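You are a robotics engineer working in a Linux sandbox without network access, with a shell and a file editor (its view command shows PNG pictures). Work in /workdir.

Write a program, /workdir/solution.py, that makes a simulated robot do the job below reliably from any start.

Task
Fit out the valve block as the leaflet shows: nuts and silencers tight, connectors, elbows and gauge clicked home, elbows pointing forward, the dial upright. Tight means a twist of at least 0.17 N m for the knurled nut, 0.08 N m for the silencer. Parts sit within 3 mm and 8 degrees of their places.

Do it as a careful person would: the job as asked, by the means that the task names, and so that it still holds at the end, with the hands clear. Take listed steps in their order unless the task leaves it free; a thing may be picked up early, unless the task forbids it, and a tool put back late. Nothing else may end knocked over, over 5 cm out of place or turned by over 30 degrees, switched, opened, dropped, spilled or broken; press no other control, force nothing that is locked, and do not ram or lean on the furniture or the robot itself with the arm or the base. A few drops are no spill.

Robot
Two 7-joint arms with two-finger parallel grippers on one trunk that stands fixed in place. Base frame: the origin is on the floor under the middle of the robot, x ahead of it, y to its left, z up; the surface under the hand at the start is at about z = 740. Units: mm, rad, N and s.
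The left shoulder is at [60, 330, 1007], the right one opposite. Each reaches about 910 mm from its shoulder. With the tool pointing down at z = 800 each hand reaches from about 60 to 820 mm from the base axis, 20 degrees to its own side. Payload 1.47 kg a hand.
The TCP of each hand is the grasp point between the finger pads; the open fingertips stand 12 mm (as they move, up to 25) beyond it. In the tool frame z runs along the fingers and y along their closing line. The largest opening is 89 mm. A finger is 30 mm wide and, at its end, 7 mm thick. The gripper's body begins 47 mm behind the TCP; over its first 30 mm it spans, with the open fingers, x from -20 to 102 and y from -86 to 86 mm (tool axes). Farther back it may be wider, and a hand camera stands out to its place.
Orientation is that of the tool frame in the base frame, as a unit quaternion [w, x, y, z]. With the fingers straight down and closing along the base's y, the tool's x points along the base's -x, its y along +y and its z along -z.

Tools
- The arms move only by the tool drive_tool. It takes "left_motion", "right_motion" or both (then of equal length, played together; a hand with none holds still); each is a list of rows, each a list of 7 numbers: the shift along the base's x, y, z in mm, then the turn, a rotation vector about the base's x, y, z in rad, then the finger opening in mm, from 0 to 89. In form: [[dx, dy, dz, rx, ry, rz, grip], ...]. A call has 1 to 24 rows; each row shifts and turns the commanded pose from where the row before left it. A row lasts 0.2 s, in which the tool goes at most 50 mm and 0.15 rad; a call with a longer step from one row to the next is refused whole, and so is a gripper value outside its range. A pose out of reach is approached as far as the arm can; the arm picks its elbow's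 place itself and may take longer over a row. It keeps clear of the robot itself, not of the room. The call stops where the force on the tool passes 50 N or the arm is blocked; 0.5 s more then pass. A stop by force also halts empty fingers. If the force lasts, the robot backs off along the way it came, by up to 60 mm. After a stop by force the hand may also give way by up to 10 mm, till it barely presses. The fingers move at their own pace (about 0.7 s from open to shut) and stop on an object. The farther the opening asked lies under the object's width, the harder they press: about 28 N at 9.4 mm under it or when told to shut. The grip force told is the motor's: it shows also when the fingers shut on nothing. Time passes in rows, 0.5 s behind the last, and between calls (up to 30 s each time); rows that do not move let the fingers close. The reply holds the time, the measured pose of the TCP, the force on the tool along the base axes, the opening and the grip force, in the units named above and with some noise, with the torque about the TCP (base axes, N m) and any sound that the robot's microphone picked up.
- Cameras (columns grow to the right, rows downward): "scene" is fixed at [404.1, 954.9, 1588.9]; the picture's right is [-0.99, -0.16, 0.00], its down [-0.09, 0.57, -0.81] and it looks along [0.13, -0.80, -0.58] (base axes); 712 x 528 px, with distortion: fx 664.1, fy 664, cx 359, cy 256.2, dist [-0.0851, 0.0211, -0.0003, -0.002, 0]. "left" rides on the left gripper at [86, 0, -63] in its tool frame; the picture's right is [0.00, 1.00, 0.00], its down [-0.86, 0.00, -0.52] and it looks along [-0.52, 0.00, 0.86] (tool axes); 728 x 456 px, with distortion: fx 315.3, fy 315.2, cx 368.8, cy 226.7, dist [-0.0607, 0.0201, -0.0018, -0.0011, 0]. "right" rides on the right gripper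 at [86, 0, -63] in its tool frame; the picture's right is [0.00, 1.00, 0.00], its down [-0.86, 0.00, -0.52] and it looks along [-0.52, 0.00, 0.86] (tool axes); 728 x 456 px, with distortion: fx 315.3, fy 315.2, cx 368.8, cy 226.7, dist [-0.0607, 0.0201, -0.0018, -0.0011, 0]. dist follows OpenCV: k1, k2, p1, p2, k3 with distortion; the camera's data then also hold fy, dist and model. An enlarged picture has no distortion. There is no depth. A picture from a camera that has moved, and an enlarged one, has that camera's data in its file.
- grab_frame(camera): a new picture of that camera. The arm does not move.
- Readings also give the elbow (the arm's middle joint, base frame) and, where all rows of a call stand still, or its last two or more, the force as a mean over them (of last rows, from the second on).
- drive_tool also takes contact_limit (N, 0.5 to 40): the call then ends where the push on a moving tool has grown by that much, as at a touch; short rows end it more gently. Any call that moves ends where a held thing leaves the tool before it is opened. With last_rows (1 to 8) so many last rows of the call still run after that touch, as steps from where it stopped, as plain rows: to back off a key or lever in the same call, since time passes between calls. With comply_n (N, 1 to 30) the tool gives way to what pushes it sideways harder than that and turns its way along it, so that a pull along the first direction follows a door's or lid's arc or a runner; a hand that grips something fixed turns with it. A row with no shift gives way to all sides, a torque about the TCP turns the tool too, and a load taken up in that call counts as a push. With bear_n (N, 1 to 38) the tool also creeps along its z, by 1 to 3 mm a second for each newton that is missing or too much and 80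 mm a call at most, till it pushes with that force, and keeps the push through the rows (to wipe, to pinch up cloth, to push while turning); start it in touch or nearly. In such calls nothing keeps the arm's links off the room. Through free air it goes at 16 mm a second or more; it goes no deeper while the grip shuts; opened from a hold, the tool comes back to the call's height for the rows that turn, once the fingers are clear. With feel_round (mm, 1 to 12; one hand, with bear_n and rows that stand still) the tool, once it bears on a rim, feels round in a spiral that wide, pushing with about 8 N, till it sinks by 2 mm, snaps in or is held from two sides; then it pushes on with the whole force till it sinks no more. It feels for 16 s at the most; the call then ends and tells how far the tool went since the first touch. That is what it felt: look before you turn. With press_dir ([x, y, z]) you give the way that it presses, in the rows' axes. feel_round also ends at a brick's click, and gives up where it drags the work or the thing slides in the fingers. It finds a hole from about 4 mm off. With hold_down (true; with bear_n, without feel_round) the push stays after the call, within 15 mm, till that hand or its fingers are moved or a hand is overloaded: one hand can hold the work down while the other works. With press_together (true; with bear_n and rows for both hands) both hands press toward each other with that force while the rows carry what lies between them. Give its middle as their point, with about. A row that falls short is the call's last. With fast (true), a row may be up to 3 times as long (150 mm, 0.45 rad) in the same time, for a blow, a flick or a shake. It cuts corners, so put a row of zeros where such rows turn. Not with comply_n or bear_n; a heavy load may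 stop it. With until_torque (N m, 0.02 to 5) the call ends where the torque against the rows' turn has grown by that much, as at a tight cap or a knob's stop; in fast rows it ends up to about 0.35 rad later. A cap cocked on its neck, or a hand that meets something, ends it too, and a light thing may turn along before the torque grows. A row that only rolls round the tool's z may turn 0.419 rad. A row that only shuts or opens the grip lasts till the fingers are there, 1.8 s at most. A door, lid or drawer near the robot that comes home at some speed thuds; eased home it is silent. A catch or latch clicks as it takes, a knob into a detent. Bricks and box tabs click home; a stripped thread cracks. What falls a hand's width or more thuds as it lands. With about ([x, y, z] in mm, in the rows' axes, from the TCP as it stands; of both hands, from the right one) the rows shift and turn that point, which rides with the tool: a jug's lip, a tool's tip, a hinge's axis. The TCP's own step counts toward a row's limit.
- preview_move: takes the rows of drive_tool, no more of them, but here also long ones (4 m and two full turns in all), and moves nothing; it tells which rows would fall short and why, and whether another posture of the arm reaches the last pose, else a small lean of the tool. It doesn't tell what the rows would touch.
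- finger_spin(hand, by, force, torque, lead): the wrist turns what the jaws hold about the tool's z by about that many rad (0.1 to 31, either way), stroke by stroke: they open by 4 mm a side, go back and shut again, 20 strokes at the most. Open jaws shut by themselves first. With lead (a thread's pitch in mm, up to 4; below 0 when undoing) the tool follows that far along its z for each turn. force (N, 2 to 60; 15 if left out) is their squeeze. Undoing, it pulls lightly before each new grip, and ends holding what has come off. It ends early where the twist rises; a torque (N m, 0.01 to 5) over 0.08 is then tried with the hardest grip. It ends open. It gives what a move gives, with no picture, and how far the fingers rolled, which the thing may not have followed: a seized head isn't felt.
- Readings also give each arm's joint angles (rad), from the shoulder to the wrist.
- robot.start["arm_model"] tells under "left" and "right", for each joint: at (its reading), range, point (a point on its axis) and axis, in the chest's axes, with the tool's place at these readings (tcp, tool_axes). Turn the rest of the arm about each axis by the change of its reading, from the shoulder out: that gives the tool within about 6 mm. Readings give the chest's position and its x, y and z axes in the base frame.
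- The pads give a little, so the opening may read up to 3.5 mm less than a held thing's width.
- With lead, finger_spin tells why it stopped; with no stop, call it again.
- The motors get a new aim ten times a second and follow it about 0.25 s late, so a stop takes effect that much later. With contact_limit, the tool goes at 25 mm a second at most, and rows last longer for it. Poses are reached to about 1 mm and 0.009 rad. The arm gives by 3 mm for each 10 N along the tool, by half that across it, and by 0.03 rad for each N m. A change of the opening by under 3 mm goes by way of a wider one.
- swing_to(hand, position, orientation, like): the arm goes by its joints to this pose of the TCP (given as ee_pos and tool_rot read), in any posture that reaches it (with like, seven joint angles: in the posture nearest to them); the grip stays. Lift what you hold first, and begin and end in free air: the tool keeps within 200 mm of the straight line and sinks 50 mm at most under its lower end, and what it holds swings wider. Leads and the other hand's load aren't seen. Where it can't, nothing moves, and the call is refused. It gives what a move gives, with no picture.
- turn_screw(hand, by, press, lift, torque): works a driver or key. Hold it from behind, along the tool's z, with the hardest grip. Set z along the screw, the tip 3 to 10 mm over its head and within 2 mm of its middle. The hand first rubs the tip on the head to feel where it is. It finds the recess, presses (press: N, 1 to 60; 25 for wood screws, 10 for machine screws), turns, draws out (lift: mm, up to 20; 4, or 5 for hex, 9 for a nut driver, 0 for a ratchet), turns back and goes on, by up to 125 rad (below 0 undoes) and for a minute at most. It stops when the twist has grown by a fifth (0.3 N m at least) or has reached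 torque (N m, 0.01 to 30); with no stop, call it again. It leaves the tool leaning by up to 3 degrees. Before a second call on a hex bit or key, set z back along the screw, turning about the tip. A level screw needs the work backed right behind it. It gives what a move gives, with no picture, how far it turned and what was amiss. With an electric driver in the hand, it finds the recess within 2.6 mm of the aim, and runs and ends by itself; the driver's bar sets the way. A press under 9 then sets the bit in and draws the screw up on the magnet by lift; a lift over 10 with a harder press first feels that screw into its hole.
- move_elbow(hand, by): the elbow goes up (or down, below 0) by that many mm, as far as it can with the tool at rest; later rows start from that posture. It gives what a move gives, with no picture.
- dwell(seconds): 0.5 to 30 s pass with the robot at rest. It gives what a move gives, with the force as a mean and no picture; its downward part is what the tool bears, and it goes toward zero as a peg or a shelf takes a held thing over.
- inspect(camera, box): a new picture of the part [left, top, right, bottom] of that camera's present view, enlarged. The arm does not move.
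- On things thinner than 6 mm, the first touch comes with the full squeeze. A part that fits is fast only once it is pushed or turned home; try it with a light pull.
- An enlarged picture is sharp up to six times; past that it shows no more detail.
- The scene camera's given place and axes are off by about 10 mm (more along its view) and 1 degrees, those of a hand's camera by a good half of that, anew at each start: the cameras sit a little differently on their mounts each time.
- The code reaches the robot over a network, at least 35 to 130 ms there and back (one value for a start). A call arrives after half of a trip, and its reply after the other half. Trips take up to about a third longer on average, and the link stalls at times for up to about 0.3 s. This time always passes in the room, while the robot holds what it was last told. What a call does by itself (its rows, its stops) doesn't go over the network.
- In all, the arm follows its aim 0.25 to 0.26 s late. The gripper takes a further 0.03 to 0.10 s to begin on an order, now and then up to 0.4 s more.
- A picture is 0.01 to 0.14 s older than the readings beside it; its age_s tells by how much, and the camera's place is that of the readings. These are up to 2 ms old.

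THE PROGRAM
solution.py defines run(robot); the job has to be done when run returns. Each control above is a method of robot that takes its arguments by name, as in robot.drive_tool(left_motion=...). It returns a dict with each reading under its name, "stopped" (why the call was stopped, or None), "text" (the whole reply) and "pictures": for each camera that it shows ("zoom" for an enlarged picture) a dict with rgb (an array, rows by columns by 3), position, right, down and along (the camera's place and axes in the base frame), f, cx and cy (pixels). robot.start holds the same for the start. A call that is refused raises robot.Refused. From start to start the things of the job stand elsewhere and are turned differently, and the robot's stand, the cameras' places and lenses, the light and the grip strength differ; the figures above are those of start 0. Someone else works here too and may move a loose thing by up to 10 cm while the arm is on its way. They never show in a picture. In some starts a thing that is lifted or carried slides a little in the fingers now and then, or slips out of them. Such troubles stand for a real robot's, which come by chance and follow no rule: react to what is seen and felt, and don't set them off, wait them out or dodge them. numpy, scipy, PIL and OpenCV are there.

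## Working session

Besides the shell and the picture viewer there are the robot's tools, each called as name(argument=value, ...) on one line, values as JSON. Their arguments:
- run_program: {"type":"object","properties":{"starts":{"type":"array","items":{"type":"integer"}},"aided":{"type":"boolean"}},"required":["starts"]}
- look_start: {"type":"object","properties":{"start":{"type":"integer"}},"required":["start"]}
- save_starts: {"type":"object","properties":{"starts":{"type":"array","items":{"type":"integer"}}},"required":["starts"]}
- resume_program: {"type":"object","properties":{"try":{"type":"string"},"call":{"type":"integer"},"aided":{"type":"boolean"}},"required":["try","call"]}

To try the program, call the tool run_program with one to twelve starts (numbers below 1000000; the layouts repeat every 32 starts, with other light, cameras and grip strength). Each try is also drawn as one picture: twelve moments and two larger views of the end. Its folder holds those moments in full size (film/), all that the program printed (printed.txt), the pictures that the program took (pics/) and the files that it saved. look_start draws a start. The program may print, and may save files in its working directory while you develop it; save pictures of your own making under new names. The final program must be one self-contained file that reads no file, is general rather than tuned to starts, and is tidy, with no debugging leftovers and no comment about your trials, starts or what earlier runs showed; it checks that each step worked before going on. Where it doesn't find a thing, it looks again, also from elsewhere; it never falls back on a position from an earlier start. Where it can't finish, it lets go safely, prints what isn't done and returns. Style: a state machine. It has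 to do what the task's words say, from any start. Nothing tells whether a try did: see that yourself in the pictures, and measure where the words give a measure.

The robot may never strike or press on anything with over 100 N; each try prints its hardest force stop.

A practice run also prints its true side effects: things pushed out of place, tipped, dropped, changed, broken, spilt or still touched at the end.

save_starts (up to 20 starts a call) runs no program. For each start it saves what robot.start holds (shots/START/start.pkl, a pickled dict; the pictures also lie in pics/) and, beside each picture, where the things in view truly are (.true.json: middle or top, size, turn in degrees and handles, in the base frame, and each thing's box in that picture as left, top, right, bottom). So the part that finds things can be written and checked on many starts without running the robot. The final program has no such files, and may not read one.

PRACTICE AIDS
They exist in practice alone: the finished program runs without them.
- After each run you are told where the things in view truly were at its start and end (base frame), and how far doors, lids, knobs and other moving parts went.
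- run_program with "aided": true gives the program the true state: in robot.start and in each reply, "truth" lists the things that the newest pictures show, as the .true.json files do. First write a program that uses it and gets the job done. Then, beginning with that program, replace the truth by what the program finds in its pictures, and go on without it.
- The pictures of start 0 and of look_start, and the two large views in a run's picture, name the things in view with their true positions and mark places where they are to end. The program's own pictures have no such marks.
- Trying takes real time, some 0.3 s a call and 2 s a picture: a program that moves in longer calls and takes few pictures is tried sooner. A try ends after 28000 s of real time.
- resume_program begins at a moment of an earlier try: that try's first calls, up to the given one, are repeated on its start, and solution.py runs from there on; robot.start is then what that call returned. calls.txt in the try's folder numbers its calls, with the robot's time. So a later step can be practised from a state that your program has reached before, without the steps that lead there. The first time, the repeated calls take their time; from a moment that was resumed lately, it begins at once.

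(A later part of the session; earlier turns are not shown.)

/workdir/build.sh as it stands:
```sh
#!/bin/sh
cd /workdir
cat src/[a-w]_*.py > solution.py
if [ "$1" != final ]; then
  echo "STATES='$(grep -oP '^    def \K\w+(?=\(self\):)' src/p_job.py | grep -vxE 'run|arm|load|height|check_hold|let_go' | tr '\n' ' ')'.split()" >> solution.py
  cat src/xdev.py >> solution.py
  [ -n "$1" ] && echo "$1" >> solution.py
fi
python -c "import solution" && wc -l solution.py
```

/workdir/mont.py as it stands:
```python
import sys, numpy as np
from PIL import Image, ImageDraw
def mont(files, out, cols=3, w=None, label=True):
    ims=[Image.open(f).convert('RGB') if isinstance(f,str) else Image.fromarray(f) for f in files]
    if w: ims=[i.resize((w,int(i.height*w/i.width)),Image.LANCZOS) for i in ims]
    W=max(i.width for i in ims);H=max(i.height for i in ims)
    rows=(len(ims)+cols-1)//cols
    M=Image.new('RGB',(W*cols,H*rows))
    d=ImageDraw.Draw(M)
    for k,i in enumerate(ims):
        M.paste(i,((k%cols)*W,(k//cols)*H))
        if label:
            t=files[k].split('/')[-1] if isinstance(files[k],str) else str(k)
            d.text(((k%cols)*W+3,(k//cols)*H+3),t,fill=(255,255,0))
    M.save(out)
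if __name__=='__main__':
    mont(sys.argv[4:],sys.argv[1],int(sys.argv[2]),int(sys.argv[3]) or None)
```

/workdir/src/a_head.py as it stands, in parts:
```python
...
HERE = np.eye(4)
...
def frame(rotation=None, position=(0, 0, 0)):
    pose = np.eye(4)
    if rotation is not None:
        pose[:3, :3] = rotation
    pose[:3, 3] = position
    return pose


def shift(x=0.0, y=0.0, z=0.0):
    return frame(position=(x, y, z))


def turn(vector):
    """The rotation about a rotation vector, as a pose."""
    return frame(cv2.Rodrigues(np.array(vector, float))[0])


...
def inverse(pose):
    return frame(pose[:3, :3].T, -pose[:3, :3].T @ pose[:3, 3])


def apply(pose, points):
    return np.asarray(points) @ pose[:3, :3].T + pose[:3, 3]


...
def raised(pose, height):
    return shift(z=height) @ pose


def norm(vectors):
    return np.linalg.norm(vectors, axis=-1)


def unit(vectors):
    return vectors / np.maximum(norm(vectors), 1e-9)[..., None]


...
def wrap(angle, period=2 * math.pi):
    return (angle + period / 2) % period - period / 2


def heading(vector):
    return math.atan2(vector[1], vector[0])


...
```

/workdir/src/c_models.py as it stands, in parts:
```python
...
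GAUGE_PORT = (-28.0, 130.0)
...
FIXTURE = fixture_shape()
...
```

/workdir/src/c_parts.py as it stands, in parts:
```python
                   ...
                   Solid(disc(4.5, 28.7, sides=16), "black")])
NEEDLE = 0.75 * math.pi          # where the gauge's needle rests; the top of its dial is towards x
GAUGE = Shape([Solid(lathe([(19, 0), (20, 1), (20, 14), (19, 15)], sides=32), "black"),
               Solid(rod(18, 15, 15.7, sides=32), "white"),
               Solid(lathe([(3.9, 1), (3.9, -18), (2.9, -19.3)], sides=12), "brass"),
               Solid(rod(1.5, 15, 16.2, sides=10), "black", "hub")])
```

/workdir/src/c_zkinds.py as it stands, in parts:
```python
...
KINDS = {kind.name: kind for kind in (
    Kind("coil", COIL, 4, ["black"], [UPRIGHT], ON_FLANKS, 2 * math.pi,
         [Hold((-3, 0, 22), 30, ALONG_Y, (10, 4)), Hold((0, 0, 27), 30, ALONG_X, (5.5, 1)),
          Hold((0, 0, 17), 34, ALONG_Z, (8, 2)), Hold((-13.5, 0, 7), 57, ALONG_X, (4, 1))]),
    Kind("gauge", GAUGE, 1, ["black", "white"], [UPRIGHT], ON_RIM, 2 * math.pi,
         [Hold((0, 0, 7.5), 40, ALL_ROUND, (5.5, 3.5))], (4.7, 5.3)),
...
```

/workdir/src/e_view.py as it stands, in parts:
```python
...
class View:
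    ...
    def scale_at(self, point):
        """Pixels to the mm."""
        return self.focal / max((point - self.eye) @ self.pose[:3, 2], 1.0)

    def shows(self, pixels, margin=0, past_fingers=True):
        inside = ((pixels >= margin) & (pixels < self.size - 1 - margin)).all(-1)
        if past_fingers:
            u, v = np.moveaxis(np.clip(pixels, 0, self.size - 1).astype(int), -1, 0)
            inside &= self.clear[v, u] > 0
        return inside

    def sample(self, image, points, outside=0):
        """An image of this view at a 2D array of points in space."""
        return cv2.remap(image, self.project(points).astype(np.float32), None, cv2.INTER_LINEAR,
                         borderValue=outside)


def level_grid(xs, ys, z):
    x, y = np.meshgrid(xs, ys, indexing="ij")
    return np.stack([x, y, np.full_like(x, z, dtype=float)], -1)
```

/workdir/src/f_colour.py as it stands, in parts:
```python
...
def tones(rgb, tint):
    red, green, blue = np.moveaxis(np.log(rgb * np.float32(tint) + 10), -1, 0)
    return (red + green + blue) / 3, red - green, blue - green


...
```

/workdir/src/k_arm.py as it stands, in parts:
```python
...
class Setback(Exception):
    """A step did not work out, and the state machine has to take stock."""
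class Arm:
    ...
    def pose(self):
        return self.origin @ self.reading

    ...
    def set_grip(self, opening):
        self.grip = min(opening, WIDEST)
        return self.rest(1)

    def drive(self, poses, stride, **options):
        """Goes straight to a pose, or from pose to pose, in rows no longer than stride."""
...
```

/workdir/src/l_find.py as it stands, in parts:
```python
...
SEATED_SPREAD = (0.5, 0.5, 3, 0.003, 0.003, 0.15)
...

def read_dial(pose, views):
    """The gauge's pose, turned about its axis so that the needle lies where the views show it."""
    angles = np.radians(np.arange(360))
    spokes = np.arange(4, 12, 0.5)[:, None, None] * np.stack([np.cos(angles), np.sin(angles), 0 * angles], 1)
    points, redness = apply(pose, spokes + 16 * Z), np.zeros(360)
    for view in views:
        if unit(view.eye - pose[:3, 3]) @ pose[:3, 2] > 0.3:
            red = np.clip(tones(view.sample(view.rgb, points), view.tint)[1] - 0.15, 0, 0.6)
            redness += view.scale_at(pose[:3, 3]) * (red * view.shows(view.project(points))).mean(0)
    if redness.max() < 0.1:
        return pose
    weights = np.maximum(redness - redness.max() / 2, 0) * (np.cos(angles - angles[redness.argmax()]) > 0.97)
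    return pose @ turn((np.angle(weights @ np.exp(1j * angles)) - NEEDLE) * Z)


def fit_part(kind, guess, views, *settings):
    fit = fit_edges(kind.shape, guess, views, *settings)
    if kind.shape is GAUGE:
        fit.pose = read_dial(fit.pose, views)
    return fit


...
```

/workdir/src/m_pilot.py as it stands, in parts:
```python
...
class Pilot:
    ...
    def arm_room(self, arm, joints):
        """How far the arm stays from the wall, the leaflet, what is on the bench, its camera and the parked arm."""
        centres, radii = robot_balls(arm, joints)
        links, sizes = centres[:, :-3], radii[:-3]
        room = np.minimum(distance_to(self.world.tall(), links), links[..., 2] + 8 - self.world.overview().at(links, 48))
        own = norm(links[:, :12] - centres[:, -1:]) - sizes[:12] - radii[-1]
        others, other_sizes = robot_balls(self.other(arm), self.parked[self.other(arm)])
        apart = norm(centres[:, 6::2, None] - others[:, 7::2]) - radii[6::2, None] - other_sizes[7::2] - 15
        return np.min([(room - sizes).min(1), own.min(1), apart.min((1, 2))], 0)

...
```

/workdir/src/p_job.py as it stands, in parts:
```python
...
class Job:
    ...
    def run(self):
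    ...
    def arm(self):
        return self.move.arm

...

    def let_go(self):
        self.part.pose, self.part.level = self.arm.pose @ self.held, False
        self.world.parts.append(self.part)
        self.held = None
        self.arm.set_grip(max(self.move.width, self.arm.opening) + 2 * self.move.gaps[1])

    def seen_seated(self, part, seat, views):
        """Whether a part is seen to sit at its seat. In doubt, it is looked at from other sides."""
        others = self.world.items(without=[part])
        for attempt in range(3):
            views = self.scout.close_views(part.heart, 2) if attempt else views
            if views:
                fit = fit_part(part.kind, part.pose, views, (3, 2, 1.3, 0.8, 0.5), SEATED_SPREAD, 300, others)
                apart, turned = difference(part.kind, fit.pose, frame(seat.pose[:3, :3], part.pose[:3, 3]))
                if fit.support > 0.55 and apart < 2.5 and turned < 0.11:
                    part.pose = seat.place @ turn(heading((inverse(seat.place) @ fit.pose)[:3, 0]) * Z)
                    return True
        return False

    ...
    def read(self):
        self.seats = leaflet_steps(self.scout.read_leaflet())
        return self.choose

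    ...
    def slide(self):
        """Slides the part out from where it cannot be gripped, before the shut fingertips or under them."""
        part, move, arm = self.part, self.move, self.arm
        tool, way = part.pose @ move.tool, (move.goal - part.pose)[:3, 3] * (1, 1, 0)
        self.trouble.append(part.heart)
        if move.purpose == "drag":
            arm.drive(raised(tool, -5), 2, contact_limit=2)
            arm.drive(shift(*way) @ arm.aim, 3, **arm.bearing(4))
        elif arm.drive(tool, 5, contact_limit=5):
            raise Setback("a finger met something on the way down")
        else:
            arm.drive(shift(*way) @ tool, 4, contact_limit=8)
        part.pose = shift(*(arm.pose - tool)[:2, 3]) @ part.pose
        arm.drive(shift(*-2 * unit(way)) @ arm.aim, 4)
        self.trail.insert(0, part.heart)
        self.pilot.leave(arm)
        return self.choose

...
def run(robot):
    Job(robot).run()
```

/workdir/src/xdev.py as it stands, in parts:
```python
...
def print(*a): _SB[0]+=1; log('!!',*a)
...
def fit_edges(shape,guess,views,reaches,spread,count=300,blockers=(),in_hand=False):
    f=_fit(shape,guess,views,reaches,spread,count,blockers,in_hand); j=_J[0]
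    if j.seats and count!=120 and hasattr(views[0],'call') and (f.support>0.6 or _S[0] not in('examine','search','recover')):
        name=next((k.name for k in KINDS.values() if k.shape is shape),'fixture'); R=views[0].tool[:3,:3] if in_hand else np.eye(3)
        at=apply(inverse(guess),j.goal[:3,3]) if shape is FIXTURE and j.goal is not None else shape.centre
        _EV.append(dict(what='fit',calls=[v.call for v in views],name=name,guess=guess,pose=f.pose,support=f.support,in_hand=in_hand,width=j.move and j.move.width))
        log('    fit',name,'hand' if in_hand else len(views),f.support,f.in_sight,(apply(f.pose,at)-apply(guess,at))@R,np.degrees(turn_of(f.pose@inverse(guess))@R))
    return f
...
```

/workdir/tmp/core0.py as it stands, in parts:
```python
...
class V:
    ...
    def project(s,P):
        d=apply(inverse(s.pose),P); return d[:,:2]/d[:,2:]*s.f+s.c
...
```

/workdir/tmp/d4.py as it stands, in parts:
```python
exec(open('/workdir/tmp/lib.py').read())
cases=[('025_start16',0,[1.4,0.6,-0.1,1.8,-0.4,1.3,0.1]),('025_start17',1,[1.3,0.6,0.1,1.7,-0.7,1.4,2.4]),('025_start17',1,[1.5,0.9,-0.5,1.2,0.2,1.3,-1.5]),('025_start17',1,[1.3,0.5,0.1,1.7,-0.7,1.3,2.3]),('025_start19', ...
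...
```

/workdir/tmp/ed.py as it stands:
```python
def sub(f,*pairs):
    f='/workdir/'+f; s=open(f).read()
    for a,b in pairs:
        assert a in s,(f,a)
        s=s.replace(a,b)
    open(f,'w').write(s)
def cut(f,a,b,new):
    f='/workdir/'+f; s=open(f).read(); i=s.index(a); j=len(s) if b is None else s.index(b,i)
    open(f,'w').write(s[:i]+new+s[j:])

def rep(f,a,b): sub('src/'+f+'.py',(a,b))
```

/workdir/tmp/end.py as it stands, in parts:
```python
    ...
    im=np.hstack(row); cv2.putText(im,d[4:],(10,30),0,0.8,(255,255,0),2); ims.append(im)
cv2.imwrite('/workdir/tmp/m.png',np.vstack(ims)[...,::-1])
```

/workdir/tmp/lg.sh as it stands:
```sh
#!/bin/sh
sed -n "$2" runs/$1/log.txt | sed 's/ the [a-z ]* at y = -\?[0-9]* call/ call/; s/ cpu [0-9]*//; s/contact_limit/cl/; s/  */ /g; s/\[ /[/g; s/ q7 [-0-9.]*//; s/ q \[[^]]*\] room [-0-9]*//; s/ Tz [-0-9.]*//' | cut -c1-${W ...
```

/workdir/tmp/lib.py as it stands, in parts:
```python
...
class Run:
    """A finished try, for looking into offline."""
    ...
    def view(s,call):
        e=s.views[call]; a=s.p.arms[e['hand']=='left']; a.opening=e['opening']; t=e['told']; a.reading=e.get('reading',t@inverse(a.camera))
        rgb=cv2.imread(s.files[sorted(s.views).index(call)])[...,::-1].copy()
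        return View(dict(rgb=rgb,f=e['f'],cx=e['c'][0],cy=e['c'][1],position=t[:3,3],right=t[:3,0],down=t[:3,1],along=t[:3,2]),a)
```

View /workdir/runs/025_start17/film.png

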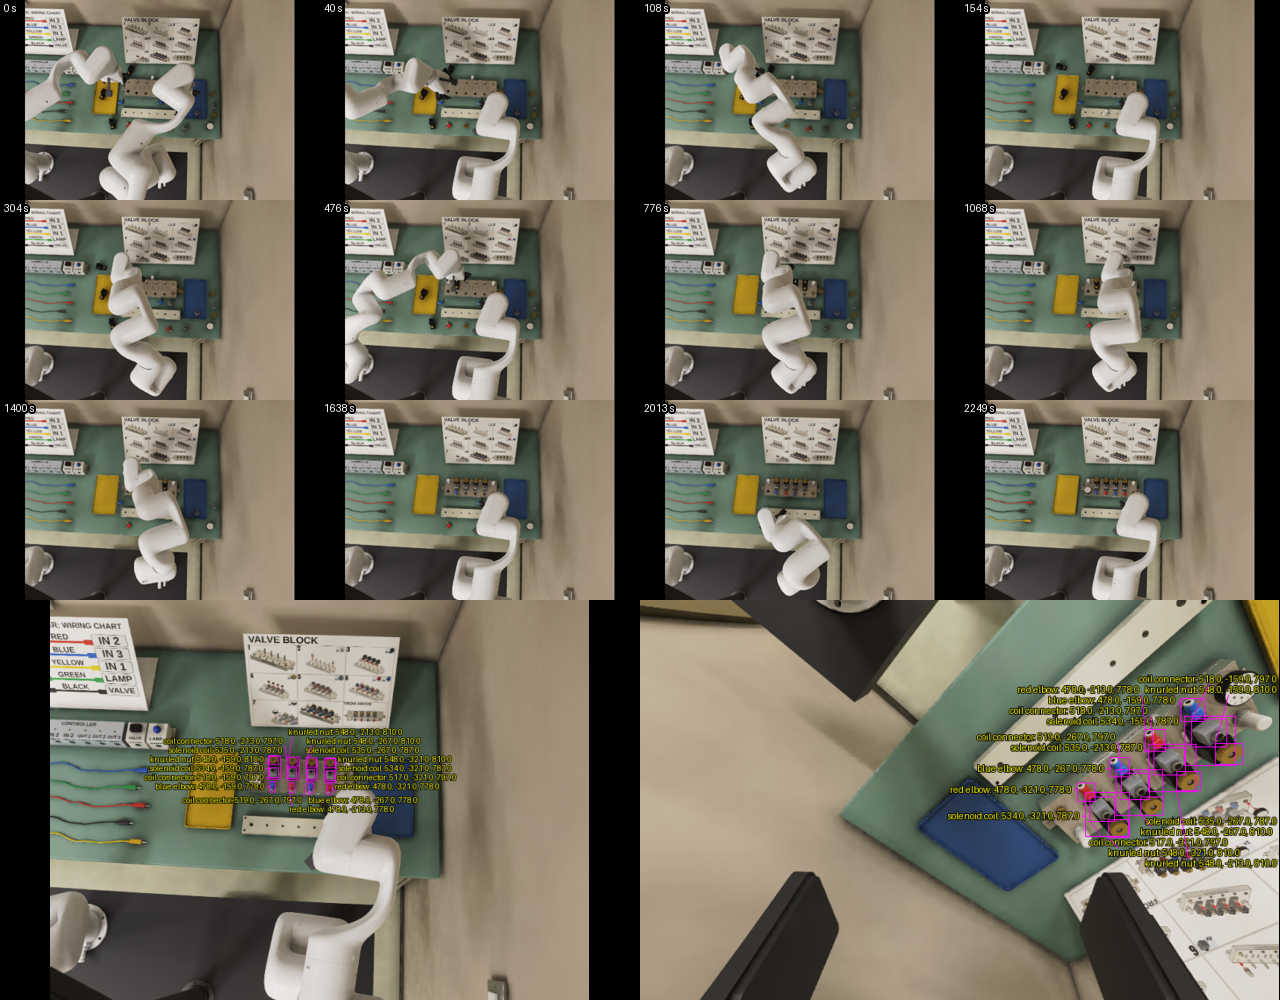

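```bash
cd /workdir && cat > tmp/e1.py <<'E'
exec(open('/workdir/tmp/ed.py').read())
rep('m_pilot','''        apart = norm(centres[:, 6::2, None] - others[:, 7::2]) - radii[6::2, None] - other_sizes[7::2] - 15
''','''        apart = norm(np.float32(centres[:, 8:, None]) - np.float32(others)) - radii[8:, None] - other_sizes - 10
''')
E
python3 tmp/e1.py; cat > tmp/dial.py <<'E'
# dial.py run... -> the gauge from above in the block's frame (x up), and its measured turn
exec(open('/workdir/tmp/lib.py').read())
ims=[]
for d in sys.argv[1:]:
    r=Run(d); K=KINDS['gauge']; G=shift(*GAUGE_PORT,10); out=[]; best=None
    for c in sorted(r.views)[-6:]:
        v=r.view(c)
        if not v.shows(v.project(apply(G,[(0,0,16)])),40)[0]: continue
        F=fit_edges(FIXTURE,HERE,[v],(1.5,1,.6),(1,1,.3,.001,.001,.004),1500,[(GAUGE,G)]).pose
        f=fit_part(K,F@G,[v],(3,2,1.3,.8,.5),SEATED_SPREAD,300)
        if f.support<0.8: continue
        L=inverse(F)@f.pose; out.append('%d:%.1f(z%.1f)'%(c,np.degrees(heading(L[:3,0])),L[2,3]))
        if best is None or v.scale_at(G[:3,3])>best[0].scale_at(G[:3,3]): best=v,F@frame(None,L[:3,3])
    print(d,*out)
    s=np.arange(22,-22,-.125); im=best[0].sample(best[0].rgb,apply(best[1],level_grid(s,s,15.8))).copy()
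    cv2.line(im,(176,0),(176,351),(0,255,0),1); cv2.putText(im,d[4:],(5,20),0,.6,(255,255,0),2); ims.append(im)
mont(ims,'/workdir/tmp/m.png',min(len(ims),5),300,label=False)
E
python3 tmp/dial.py 025_start17 025_start13 025_start1 025_start21 025_start16 025_start19 024_start18 024_start20 023_start3 023_start14; grep -A22 "# aim the gauge" runs/025_start17/log.txt | grep -v swing | cut -c1-150
```

```text
025_start17 967:2.5(z9.9) 969:8.9(z10.1) 973:8.0(z10.1) 975:3.5(z9.8)
025_start13 773:1.6(z9.8) 775:7.6(z10.5) 779:6.9(z10.2) 781:2.6(z9.9)
025_start1 778:-0.7(z9.6) 781:0.0(z10.0)
025_start21 784:-0.7(z10.1) 788:-1.5(z10.4)
025_start16 843:-0.6(z9.8) 845:0.5(z10.2)
025_start19 868:-0.1(z10.0) 870:2.0(z10.2)
024_start18 838:0.7(z9.9) 840:7.1(z10.3) 844:6.4(z10.2) 846:2.0(z9.7)
024_start20 871:1.4(z10.2)
023_start3 869:-1.6(z10.0) 871:-3.4(z10.1)
023_start14 786:1.6(z9.8) 788:7.3(z10.4) 792:7.1(z9.9) 794:2.5(z9.7)
# aim the gauge at y = 130 call 958 cpu 149
    pic 959 r eye [ 14. 196. 113.] at [-28. 130.  23.]
    fit gauge hand 0.97 0.53 [ 0.3   0.02 -0.11] [-0.07  0.61 -0.01]
    fit gauge hand 0.98 0.53 [ 0.25  0.02 -2.55] [-0.07  0.65 -0.01]
    fit gauge hand 0.84 0.58 [-1.26 -0.17  0.03] [-0.05  6.83  0.17]
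    fit gauge hand 0.42 0.61 [-0.26  0.16 -0.4 ] [ 0.   -1.2   0.01]
    fit gauge hand 0.42 0.64 [-0.38  0.11  0.68] [ 0.   -0.19  0.03]
    fit fixture 1 1.00 0.23 [-0.13 -0.28 -0.13] [-0.02  0.   -0.  ]
# lower the gauge at y = 130 call 959 cpu 149
    962 drive r {'contact_limit': 4} t2230 [-28.2 129.2  35.2] rel [-0.05 -0.1  -0.01] F [ 1.  -1.2 -1. ] Tz 0.01 w 39.70 q [-0.1  0.4  0.6  2.2 -0.3 
# click the gauge at y = 130 call 962 cpu 149
# release the gauge at y = 130 call 962 cpu 149
    963 drive r  t2231 [-28.2 129.4  36.2]  F [-1.   0.2  0.1] Tz 0.00 w 52.60 q [-0.1  0.4  0.6  2.2 -0.3  0.7 -0.4] room 157  
# check the gauge at y = 130 call 963 cpu 149
    964 drive r {'contact_limit': 15} t2232 [-28.2 129.   61.9]  F [ 0.9  0.4 -0.7] Tz -0.02 w 52.60 q [-0.1  0.3  0.6  2.2 -0.2  0.8 -0.4] room 158  
    966 drive r  t2234 [-28.5 129.   78.7]  F [-0.7 -0.2  0.3] Tz -0.01 w 88.80 q [-0.1  0.3  0.6  2.1 -0.2  0.8 -0.5] room 158  
    pic 967 r eye [ 11. 197. 128.] at [-28. 130.  18.]
    fit gauge 1 0.98 0.80 [ 0.14 -0.57  0.18] [0.03 0.   2.19]
# choose the gauge at y = 130 call 967 cpu 150
# review None call 967 cpu 150
```

View /workdir/tmp/m.png

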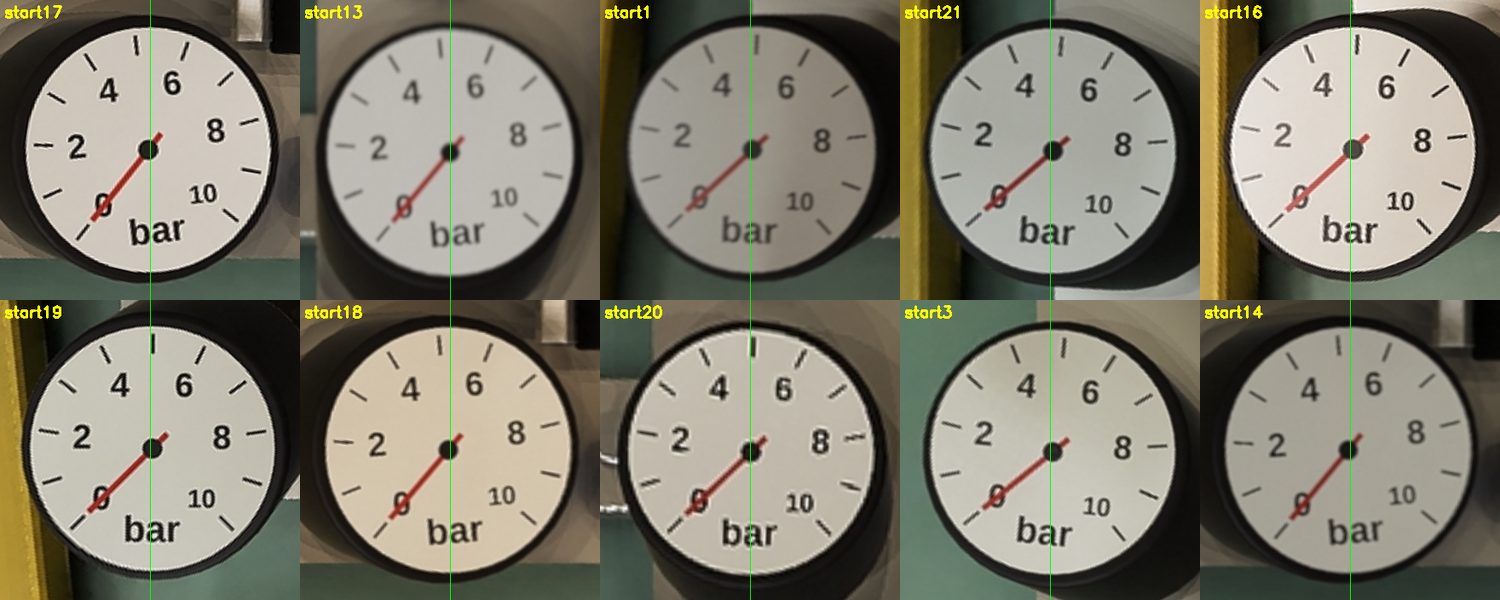

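```bash
cd /workdir && cat > tmp/e1.py <<'E'
exec(open('/workdir/tmp/ed.py').read())
cut('src/l_find.py','def read_dial','def fit_part','''def dial_profile(pose, views, radii, height, channel):
    """One channel of the views' tones round the gauge's dial, degree by degree and less its median."""
    angles = np.radians(np.arange(360))
    spokes = np.arange(*radii, 0.5)[:, None, None] * np.stack([np.cos(angles), np.sin(angles), 0 * angles], 1)
    points, profile = apply(pose, spokes + height * Z), np.zeros(360)
    for view in views:
        if unit(view.eye - pose[:3, 3]) @ pose[:3, 2] > 0.3:
            values = tones(view.sample(view.rgb, points), view.tint)[channel]
            values = np.clip(values - np.median(values), -0.6, 0.6) * view.shows(view.project(points))
            profile += view.scale_at(pose[:3, 3]) * values.mean(0)
    return profile


def read_dial(pose, views):
    """The gauge's pose, turned about its axis: roughly by the red needle, then exactly by the scale's ticks."""
    redness = dial_profile(pose, views, (4, 12), 16.8, 1)
    if redness.max() < 0.15:
        return pose
    brightness = dial_profile(pose, views, (14.5, 16.5), 15.7, 0)
    turns = redness.argmax() - NEEDLE + np.arange(-10, 10.1, 0.25)
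    on_ticks = np.interp(turns[:, None] + TICKS, np.arange(360), brightness, period=360)
    return pose @ turn(math.radians(turns[on_ticks.sum(1).argmin()]) * Z)


''')
rep('c_parts','''NEEDLE = 0.75 * math.pi          # where the gauge's needle rests; the top of its dial is towards x
''','''NEEDLE, TICKS = 135, np.arange(-135, 136, 27)       # on the gauge's dial, in degrees from its top, which is towards x
''')
E
python3 tmp/e1.py; cat > tmp/d5.py <<'E'
exec(open('/workdir/tmp/lib.py').read())
E=[]
for d in sys.argv[1:]:
    r=Run(d); out=[]
    for f in r.fits:
        if f['name']=='gauge' and f['support']>0.85:
            for c in f['calls']:
                if any(o[0]==c for o in out): continue
                v=r.view(c); p=read_dial(f['pose'],[v]); n=[wrap(dial_profile(p,[v],(4,12),z,1).argmax()-135,360) for z in (16,16.4,16.8,17.2,17.6)]
                out.append((c,round(float(np.degrees(heading(p[:3,0]))),1),int(n[2]))); 
                if dial_profile(p,[v],(4,12),16.8,1).max()>.15: E.append(n)
    print(d,[o[1:] for o in out])
print(np.std(E,0),np.abs(E).max(0))
E
python3 tmp/d5.py 025_start17 025_start13 025_start1 025_start21 025_start16 025_start19 024_start18 024_start20 023_start3 023_start14 023_start12 023_start15
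```

```text
025_start17 [(35.7, -1), (34.7, -4), (36.4, -10), (2.2, -10), (7.2, -9), (6.6, 5), (4.6, -135), (6.2, 2), (6.2, -6)]
025_start13 [(-44.6, -4), (-44.6, -7), (-44.5, -10), (4.1, -10), (5.8, -8), (5.0, 5), (2.0, -135), (5.2, 4), (6.2, -7)]
025_start1 [(-141.5, 0), (-142.5, 8), (-142.0, 5), (169.0, -4), (-2.5, 4), (-2.7, 5), (0.3, -135)]
025_start21 [(-83.6, 5), (-82.6, -2), (-84.5, 10), (-4.9, 9), (-4.5, 7), (-4.5, 6), (-3.5, -135)]
025_start16 [(39.5, -4), (39.5, -6), (38.8, -10), (37.6, 8), (69.7, -1), (69.7, -7), (69.1, 5), (104.8, -6), (-2.8, 4), (-1.9, 5), (2.1, -135)]
025_start19 [(66.6, -3), (67.6, -7), (67.4, -1), (-0.9, 1), (-1.0, 0), (-0.1, 4), (-0.1, -135)]
024_start18 [(21.4, 0), (21.4, -2), (21.1, -1), (-29.7, -1), (-29.4, -10), (-32.4, 0), (-30.2, -10), (6.9, -10), (4.6, -8), (5.1, 5), (0.1, -135), (4.5, 4), (6.5, -9)]
024_start20 [(125.8, 7), (125.8, -1), (126.4, 8), (-3.8, 3), (-1.2, 2), (-1.1, 5), (-0.1, -135), (-1.4, 6), (1.6, -135)]
023_start3 [(25.7, 0), (25.7, -1), (26.1, -2), (60.9, -2), (65.5, 5), (65.5, 5), (65.5, 9), (-1.9, 10), (-6.0, 8), (-5.8, 5), (-1.8, -135)]
023_start14 [(-109.5, -7), (-110.5, -2), (-109.6, -8), (2.9, -10), (5.5, -7), (4.9, 5), (2.9, -135), (6.1, 3), (5.1, -5)]
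023_start12 [(86.5, -4), (85.5, 6), (86.2, 1), (-1.0, 0), (-0.2, 0), (-0.3, 6), (0.7, -135)]
023_start15 [(-109.4, 2), (-110.4, -5), (-110.7, 5), (-0.2, 164), (-3.1, 6), (-1.5, 5), (0.5, -135)]
[6.23 4.63 5.9  7.3  8.73] [47. 12. 10. 14. 19.]
```

```bash
cd /workdir && sed -i 's/dial_profile(pose, views, (4, 12), 16.8, 1)/dial_profile(pose, views, (7, 12.5), 16.1, 1)/; s/np.arange(-10, 10.1, 0.25)/np.arange(-12, 12.1, 0.25)/' src/l_find.py && sed -i 's/(4,12)/(7,12.5)/g; s/(16,16.4,16.8,17.2,17.6)/(15.5,15.8,16.1,16.4,16.7)/; s/16.8,1/16.1,1/' tmp/d5.py && python3 tmp/d5.py 025_start17 025_start13 025_start1 025_start21 025_start16 025_start19 024_start18 024_start20 023_start3 023_start14 023_start12 023_start15;  python3 tmp/dial.py 025_start17 025_start13 025_start1 025_start21 025_start16 025_start19 024_start18 024_start20 023_start3 023_start14
```

```text
025_start17 [(35.7, -1), (34.7, -1), (36.4, -5), (4.2, -6), (7.2, -5), (6.6, 2), (4.6, -135), (6.2, 0), (6.2, -3)]
025_start13 [(-44.6, -2), (-44.6, -4), (-44.5, -6), (5.1, -5), (5.8, -4), (5.0, 3), (2.0, -135), (5.2, 2), (6.2, -4)]
025_start1 [(-141.5, -1), (-142.5, 4), (-142.0, 2), (117.0, 5), (-2.5, 2), (-2.7, 2), (0.3, -135)]
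025_start21 [(-83.6, 2), (-82.6, -1), (-84.5, 5), (-4.9, 4), (-4.5, 3), (-4.5, 3), (-3.5, -135)]
025_start16 [(39.5, -3), (39.5, -3), (39.8, -5), (64.6, -10), (69.7, -1), (69.7, -3), (69.1, 1), (89.8, 2), (-2.8, 2), (-1.9, 2), (2.1, -135)]
025_start19 [(66.6, -2), (67.6, -4), (67.4, -1), (-0.9, 0), (-1.0, 0), (-0.1, 2), (-0.1, -135)]
024_start18 [(21.4, 0), (21.4, -2), (21.1, -1), (-29.7, -1), (-29.4, -6), (-32.4, 0), (-28.2, -7), (6.9, -5), (4.6, -3), (5.1, 2), (0.1, -135), (4.5, 1), (6.5, -6)]
024_start20 [(125.8, 3), (125.8, -1), (126.4, 3), (-3.8, 0), (-1.2, 0), (-1.1, 2), (-0.1, -135), (-1.4, 2), (1.6, -135)]
023_start3 [(25.7, 0), (25.7, -1), (26.1, -1), (60.9, -2), (65.5, 3), (65.5, 1), (65.5, 4), (-3.9, 5), (-6.0, 4), (-5.8, 2), (-1.8, -135)]
023_start14 [(-109.5, -4), (-110.5, 0), (-109.6, -4), (3.9, -5), (5.5, -4), (4.9, 2), (2.9, -135), (6.1, 0), (5.1, -2)]
023_start12 [(86.5, -2), (85.5, 3), (86.2, 0), (-1.0, 0), (-0.2, 0), (-0.3, 3), (0.7, -135)]
023_start15 [(-109.4, 1), (-110.4, -2), (-110.7, 1), (-0.2, 117), (-3.1, 3), (-1.5, 2), (0.5, -135)]
[3.69 2.13 3.14 5.1  5.9 ] [33.  6. 10. 27. 25.]
025_start17 967:6.6(z9.9) 969:6.9(z10.1) 973:6.5(z10.1) 975:6.5(z9.8)
025_start13 773:5.9(z9.8) 775:5.4(z10.5) 779:5.2(z10.2) 781:6.2(z9.9)
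025_start1 778:-2.6(z9.6) 781:-2.0(z10.0)
025_start21 784:-4.8(z10.1) 788:-4.8(z10.4)
025_start16 843:-2.4(z9.8) 845:-2.3(z10.2)
025_start19 868:-1.1(z10.0) 870:0.0(z10.2)
024_start18 838:4.6(z9.9) 840:4.2(z10.3) 844:4.4(z10.2) 846:5.1(z9.7)
024_start20 871:-1.2(z10.2)
023_start3 869:-5.9(z10.0) 871:-5.6(z10.1)
023_start14 786:5.2(z9.8) 788:5.5(z10.4) 792:5.3(z9.9) 794:5.5(z9.7)
```

```bash
cd /workdir && cat > tmp/e1.py <<'E'
exec(open('/workdir/tmp/ed.py').read())
cut('src/l_find.py','def dial_profile','def fit_part','''def dial_profile(pose, views, radii, channel):
    """One channel of the views' tones round the gauge's dial, degree by degree and less its median."""
    angles = np.radians(np.arange(360))
    spokes = np.arange(*radii, 0.5)[:, None, None] * np.stack([np.cos(angles), np.sin(angles), 0 * angles], 1)
    points, profile, total = apply(pose, spokes + 15.8 * Z), np.zeros(360), 1e-6
    for view in views:
        shown, weight = view.shows(view.project(points)), view.scale_at(pose[:3, 3])
        if unit(view.eye - pose[:3, 3]) @ pose[:3, 2] > 0.3 and shown.any():
            values = tones(view.sample(view.rgb, points), view.tint)[channel]
            profile += weight * (np.clip(values - np.median(values[shown]), -0.6, 0.6) * shown).mean(0)
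            total += weight
    return profile / total


def read_dial(pose, views):
    """The gauge's pose, turned about its axis: roughly by the red needle, then exactly by the scale's ticks."""
    redness, darkness = dial_profile(pose, views, (7, 12.5), 1), -dial_profile(pose, views, (14.5, 16.5), 0)
    rough = redness.argmax() - NEEDLE if redness.max() > 0.15 else 0
    turns = rough + np.arange(-12, 12.1, 0.25)
    on_ticks = np.interp(turns[:, None] + TICKS, np.arange(360), darkness, period=360).mean(1)
    return pose @ turn(math.radians(turns[on_ticks.argmax()] if np.ptp(on_ticks) > 0.1 else rough) * Z)


''')
E
python3 tmp/e1.py; cat > tmp/d5.py <<'E'
exec(open('/workdir/tmp/lib.py').read())
for d in sys.argv[1:]:
    r=Run(d); out=[]
    for f in sorted(r.fits,key=lambda f:(f['calls'][0],-f['support'])):
        if f['name']=='gauge' and f['support']>0.8:
            for c in f['calls']:
                if any(o[0]==c for o in out): continue
                v=r.view(c); p=read_dial(f['pose'],[v]); dk=-dial_profile(p,[v],(14.5,16.5),0)
                out.append((c,'%s%.1f(%.0f,%.0f)'%('h'*f['in_hand'],np.degrees(heading(p[:3,0])),100*dial_profile(p,[v],(7,12.5),1).max(),100*dk[TICKS].mean())))
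    print(d[4:],*[o[1] for o in out])
E
python3 tmp/d5.py 025_start17 025_start13 025_start1 025_start21 025_start16 025_start19 024_start18 024_start20 023_start3 023_start14 023_start12 023_start15
```

```text
start17 35.7(60,60) 33.7(60,25) 36.4(60,33) h4.2(59,32) 7.2(60,39) 6.6(60,54) 4.6(0,0) 7.2(60,33) 7.2(60,42)
start13 -44.6(58,33) -44.6(53,24) -44.5(57,25) h5.1(39,26) 5.8(48,27) 5.0(30,17) 2.0(0,0) 5.2(59,34) 7.2(55,19)
start1 -141.5(60,60) -142.5(60,34) -142.0(60,31) h0.0(5,12) -2.5(46,31) -2.7(60,49) 0.3(0,0)
start21 -83.6(56,42) -82.6(60,24) -84.5(60,29) h-4.9(53,30) -4.5(60,36) -4.5(29,19) -3.5(0,0)
start16 39.5(60,40) 39.5(60,46) 39.8(60,33) h64.6(55,21) 69.7(60,44) 69.7(60,32) 69.1(60,24) h-0.2(5,7) -2.8(54,31) -1.9(60,49) 2.1(0,0)
start19 153.9(0,0) 66.6(60,42) 67.6(60,39) 66.4(60,40) h-0.9(60,40) -1.0(60,40) -0.1(60,58) -0.1(0,0)
start18 21.4(60,60) 21.4(60,43) 21.1(60,38) h-29.7(60,40) -28.4(60,21) -32.4(60,23) -28.2(60,22) h6.9(58,23) 5.6(60,37) 5.1(54,38) 0.1(0,0) 4.5(60,50) 6.5(60,26)
start20 124.8(60,32) 125.8(60,53) 126.4(60,33) h-3.8(60,57) -1.2(60,60) -1.1(60,54) -0.1(0,0) -1.4(60,51) 1.6(0,0)
start3 25.7(60,57) 25.7(60,57) 26.1(60,37) h60.9(60,46) 65.5(52,27) 65.5(60,56) 64.5(55,30) h-4.9(37,28) -7.0(60,35) -5.8(51,43) -1.8(0,0)
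start14 -109.5(60,29) -110.5(60,45) -109.6(60,31) h3.9(44,33) 5.5(59,36) 4.9(36,27) 2.9(0,0) 6.1(60,33) 5.1(60,42)
start12 86.5(60,45) 85.5(57,24) 85.2(60,25) h-1.0(59,24) -1.2(59,25) -0.3(31,23) 0.7(0,0)
start15 -109.4(60,26) -109.4(56,32) -110.7(60,32) h-0.2(3,10) -3.1(40,21) -1.5(33,18) 0.5(0,0)
```

```bash
cd /workdir && sed -i 's/turned < 0.11:/turned < 0.1:/' src/p_job.py; for n in 346 559; do W=170 tmp/lg.sh 025_start19 "$((n-14)),$((n+1))p" | grep -v swing; done; W=170 tmp/lg.sh 025_start16 "605,620p" | grep -v swing
```

```text
# examine call 210
 pic 212 r eye [-252. 14. 178.] at [-213. -99. -23.]
 fit nut 1 0.98 0.55 [0.15 -0.82 -0.06] [-0. -0. -3.91]
 part [-213.16 -99.94 -22.81] tilt 0 True 0.58 0.98 move right ground 24.50 (6.0, 6.0) lean [15. 15.] tool [1.47 -5.48 29.16] goal [-149.99 22.03 -10. ]
# approach call 212
 213 drive r t523 [-223.3 -73.2 102.1] F [0. -0.4 -0.8] w 36.80 
 pic 216 r eye [-144. -11. 73.] at [-213. -100. -23.]
 fit nut 1 0.99 0.56 [-0.95 -0.42 0. ] [0. -0. 0.43]
# grasp call 217
 218 drive r {'cl': 5} t529 [-210.9 -95.9 -1.2] F [0.1 -0.3 0.2] w 36.80 STOP row 6: 
!! the nut at y = 81: a finger met something on the way down
# recover call 218
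# examine call 344
 pic 346 r eye [-102. -62. 178.] at [-214. -100. -23.]
 fit nut 1 1.00 0.55 [-0.06 0.76 -0.07] [-0. 0. 0.32]
 part [-214.17 -99.6 -22.88] tilt 0 True 0.55 1.00 move right ground 24.50 (6.0, 6.0) lean [15. 15.] tool [-0. -5.67 29.16] goal [-149.99 22.03 -10. ]
# approach call 346
 347 drive r t1111 [-187.9 -90.4 102.4] F [0. 0.2 0. ] w 35.90 
 349 drive r {'cl': 10} t1115 [-210. -95.4 17. ] F [0. -1. 0.] w 35.90 
 pic 350 r eye [-125. -30. 66.] at [-214. -100. -23.]
 fit nut 1 0.99 0.56 [-0.26 -0.75 0.02] [-0. 0. -0.06]
# grasp call 351
 352 drive r {'cl': 5} t1118 [-209.7 -96.9 -1.2] F [0.1 -0.3 -0.5] w 35.90 STOP row 4: 
!! the nut at y = -81: a finger met something on the way down
# recover call 352
# check call 378
 379 drive r {'cl': 15} t1287 [28.4 -80.7 78.3] F [0.1 0.2 -0.6] w 37.90 
 381 drive r t1290 [28. -80.5 83.5] F [0.1 0.2 -0.5] w 88.80 
 pic 382 r eye [72. -7. 135.] at [28. -81. 41.]
 fit nut 1 0.99 0.55 [0.04 -0.25 -0.17] [0.01 -0. -3.59]
# choose call 382
# examine call 382
 pic 384 r eye [-2. 191. 156.] at [37. 109. 14.]
 pic 386 r eye [121. 148. 155.] at [37. 109. 14.]
!! the connector at y = 81: the part is not where it was
# search call 386
 pic 388 r eye [44. 114. 299.] at [37. 109. -30.]
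```

```bash
cd /workdir && cat > tmp/e1.py <<'E'
exec(open('/workdir/tmp/ed.py').read())
rep('p_job','''        if arm.drive(tool, 5, contact_limit=5):
            raise Setback("a finger met something on the way down")
        arm.set_grip(0)
''','''        self.descend(tool)
        arm.set_grip(0)
''')
rep('p_job','''        elif arm.drive(tool, 5, contact_limit=5):
            raise Setback("a finger met something on the way down")
        else:
            arm.drive(shift(*way) @ tool, 4, contact_limit=8)
''','''        else:
            self.descend(tool)
            arm.drive(shift(*way) @ arm.aim, 4, contact_limit=8)
''')
rep('p_job','''    def let_go(self):''','''    def descend(self, tool):
        """Brings the empty fingers down beside the part. They may just graze the ground."""
        if self.arm.drive(tool, 5, contact_limit=5):
            if self.arm.pose[2, 3] > tool[2, 3] + 2:
                raise Setback("a finger met something on the way down")
            self.arm.drive(raised(self.arm.pose, 0.7), 5)

    def let_go(self):''')
E
python3 tmp/e1.py; ./build.sh
```

```text
2657 solution.py
```

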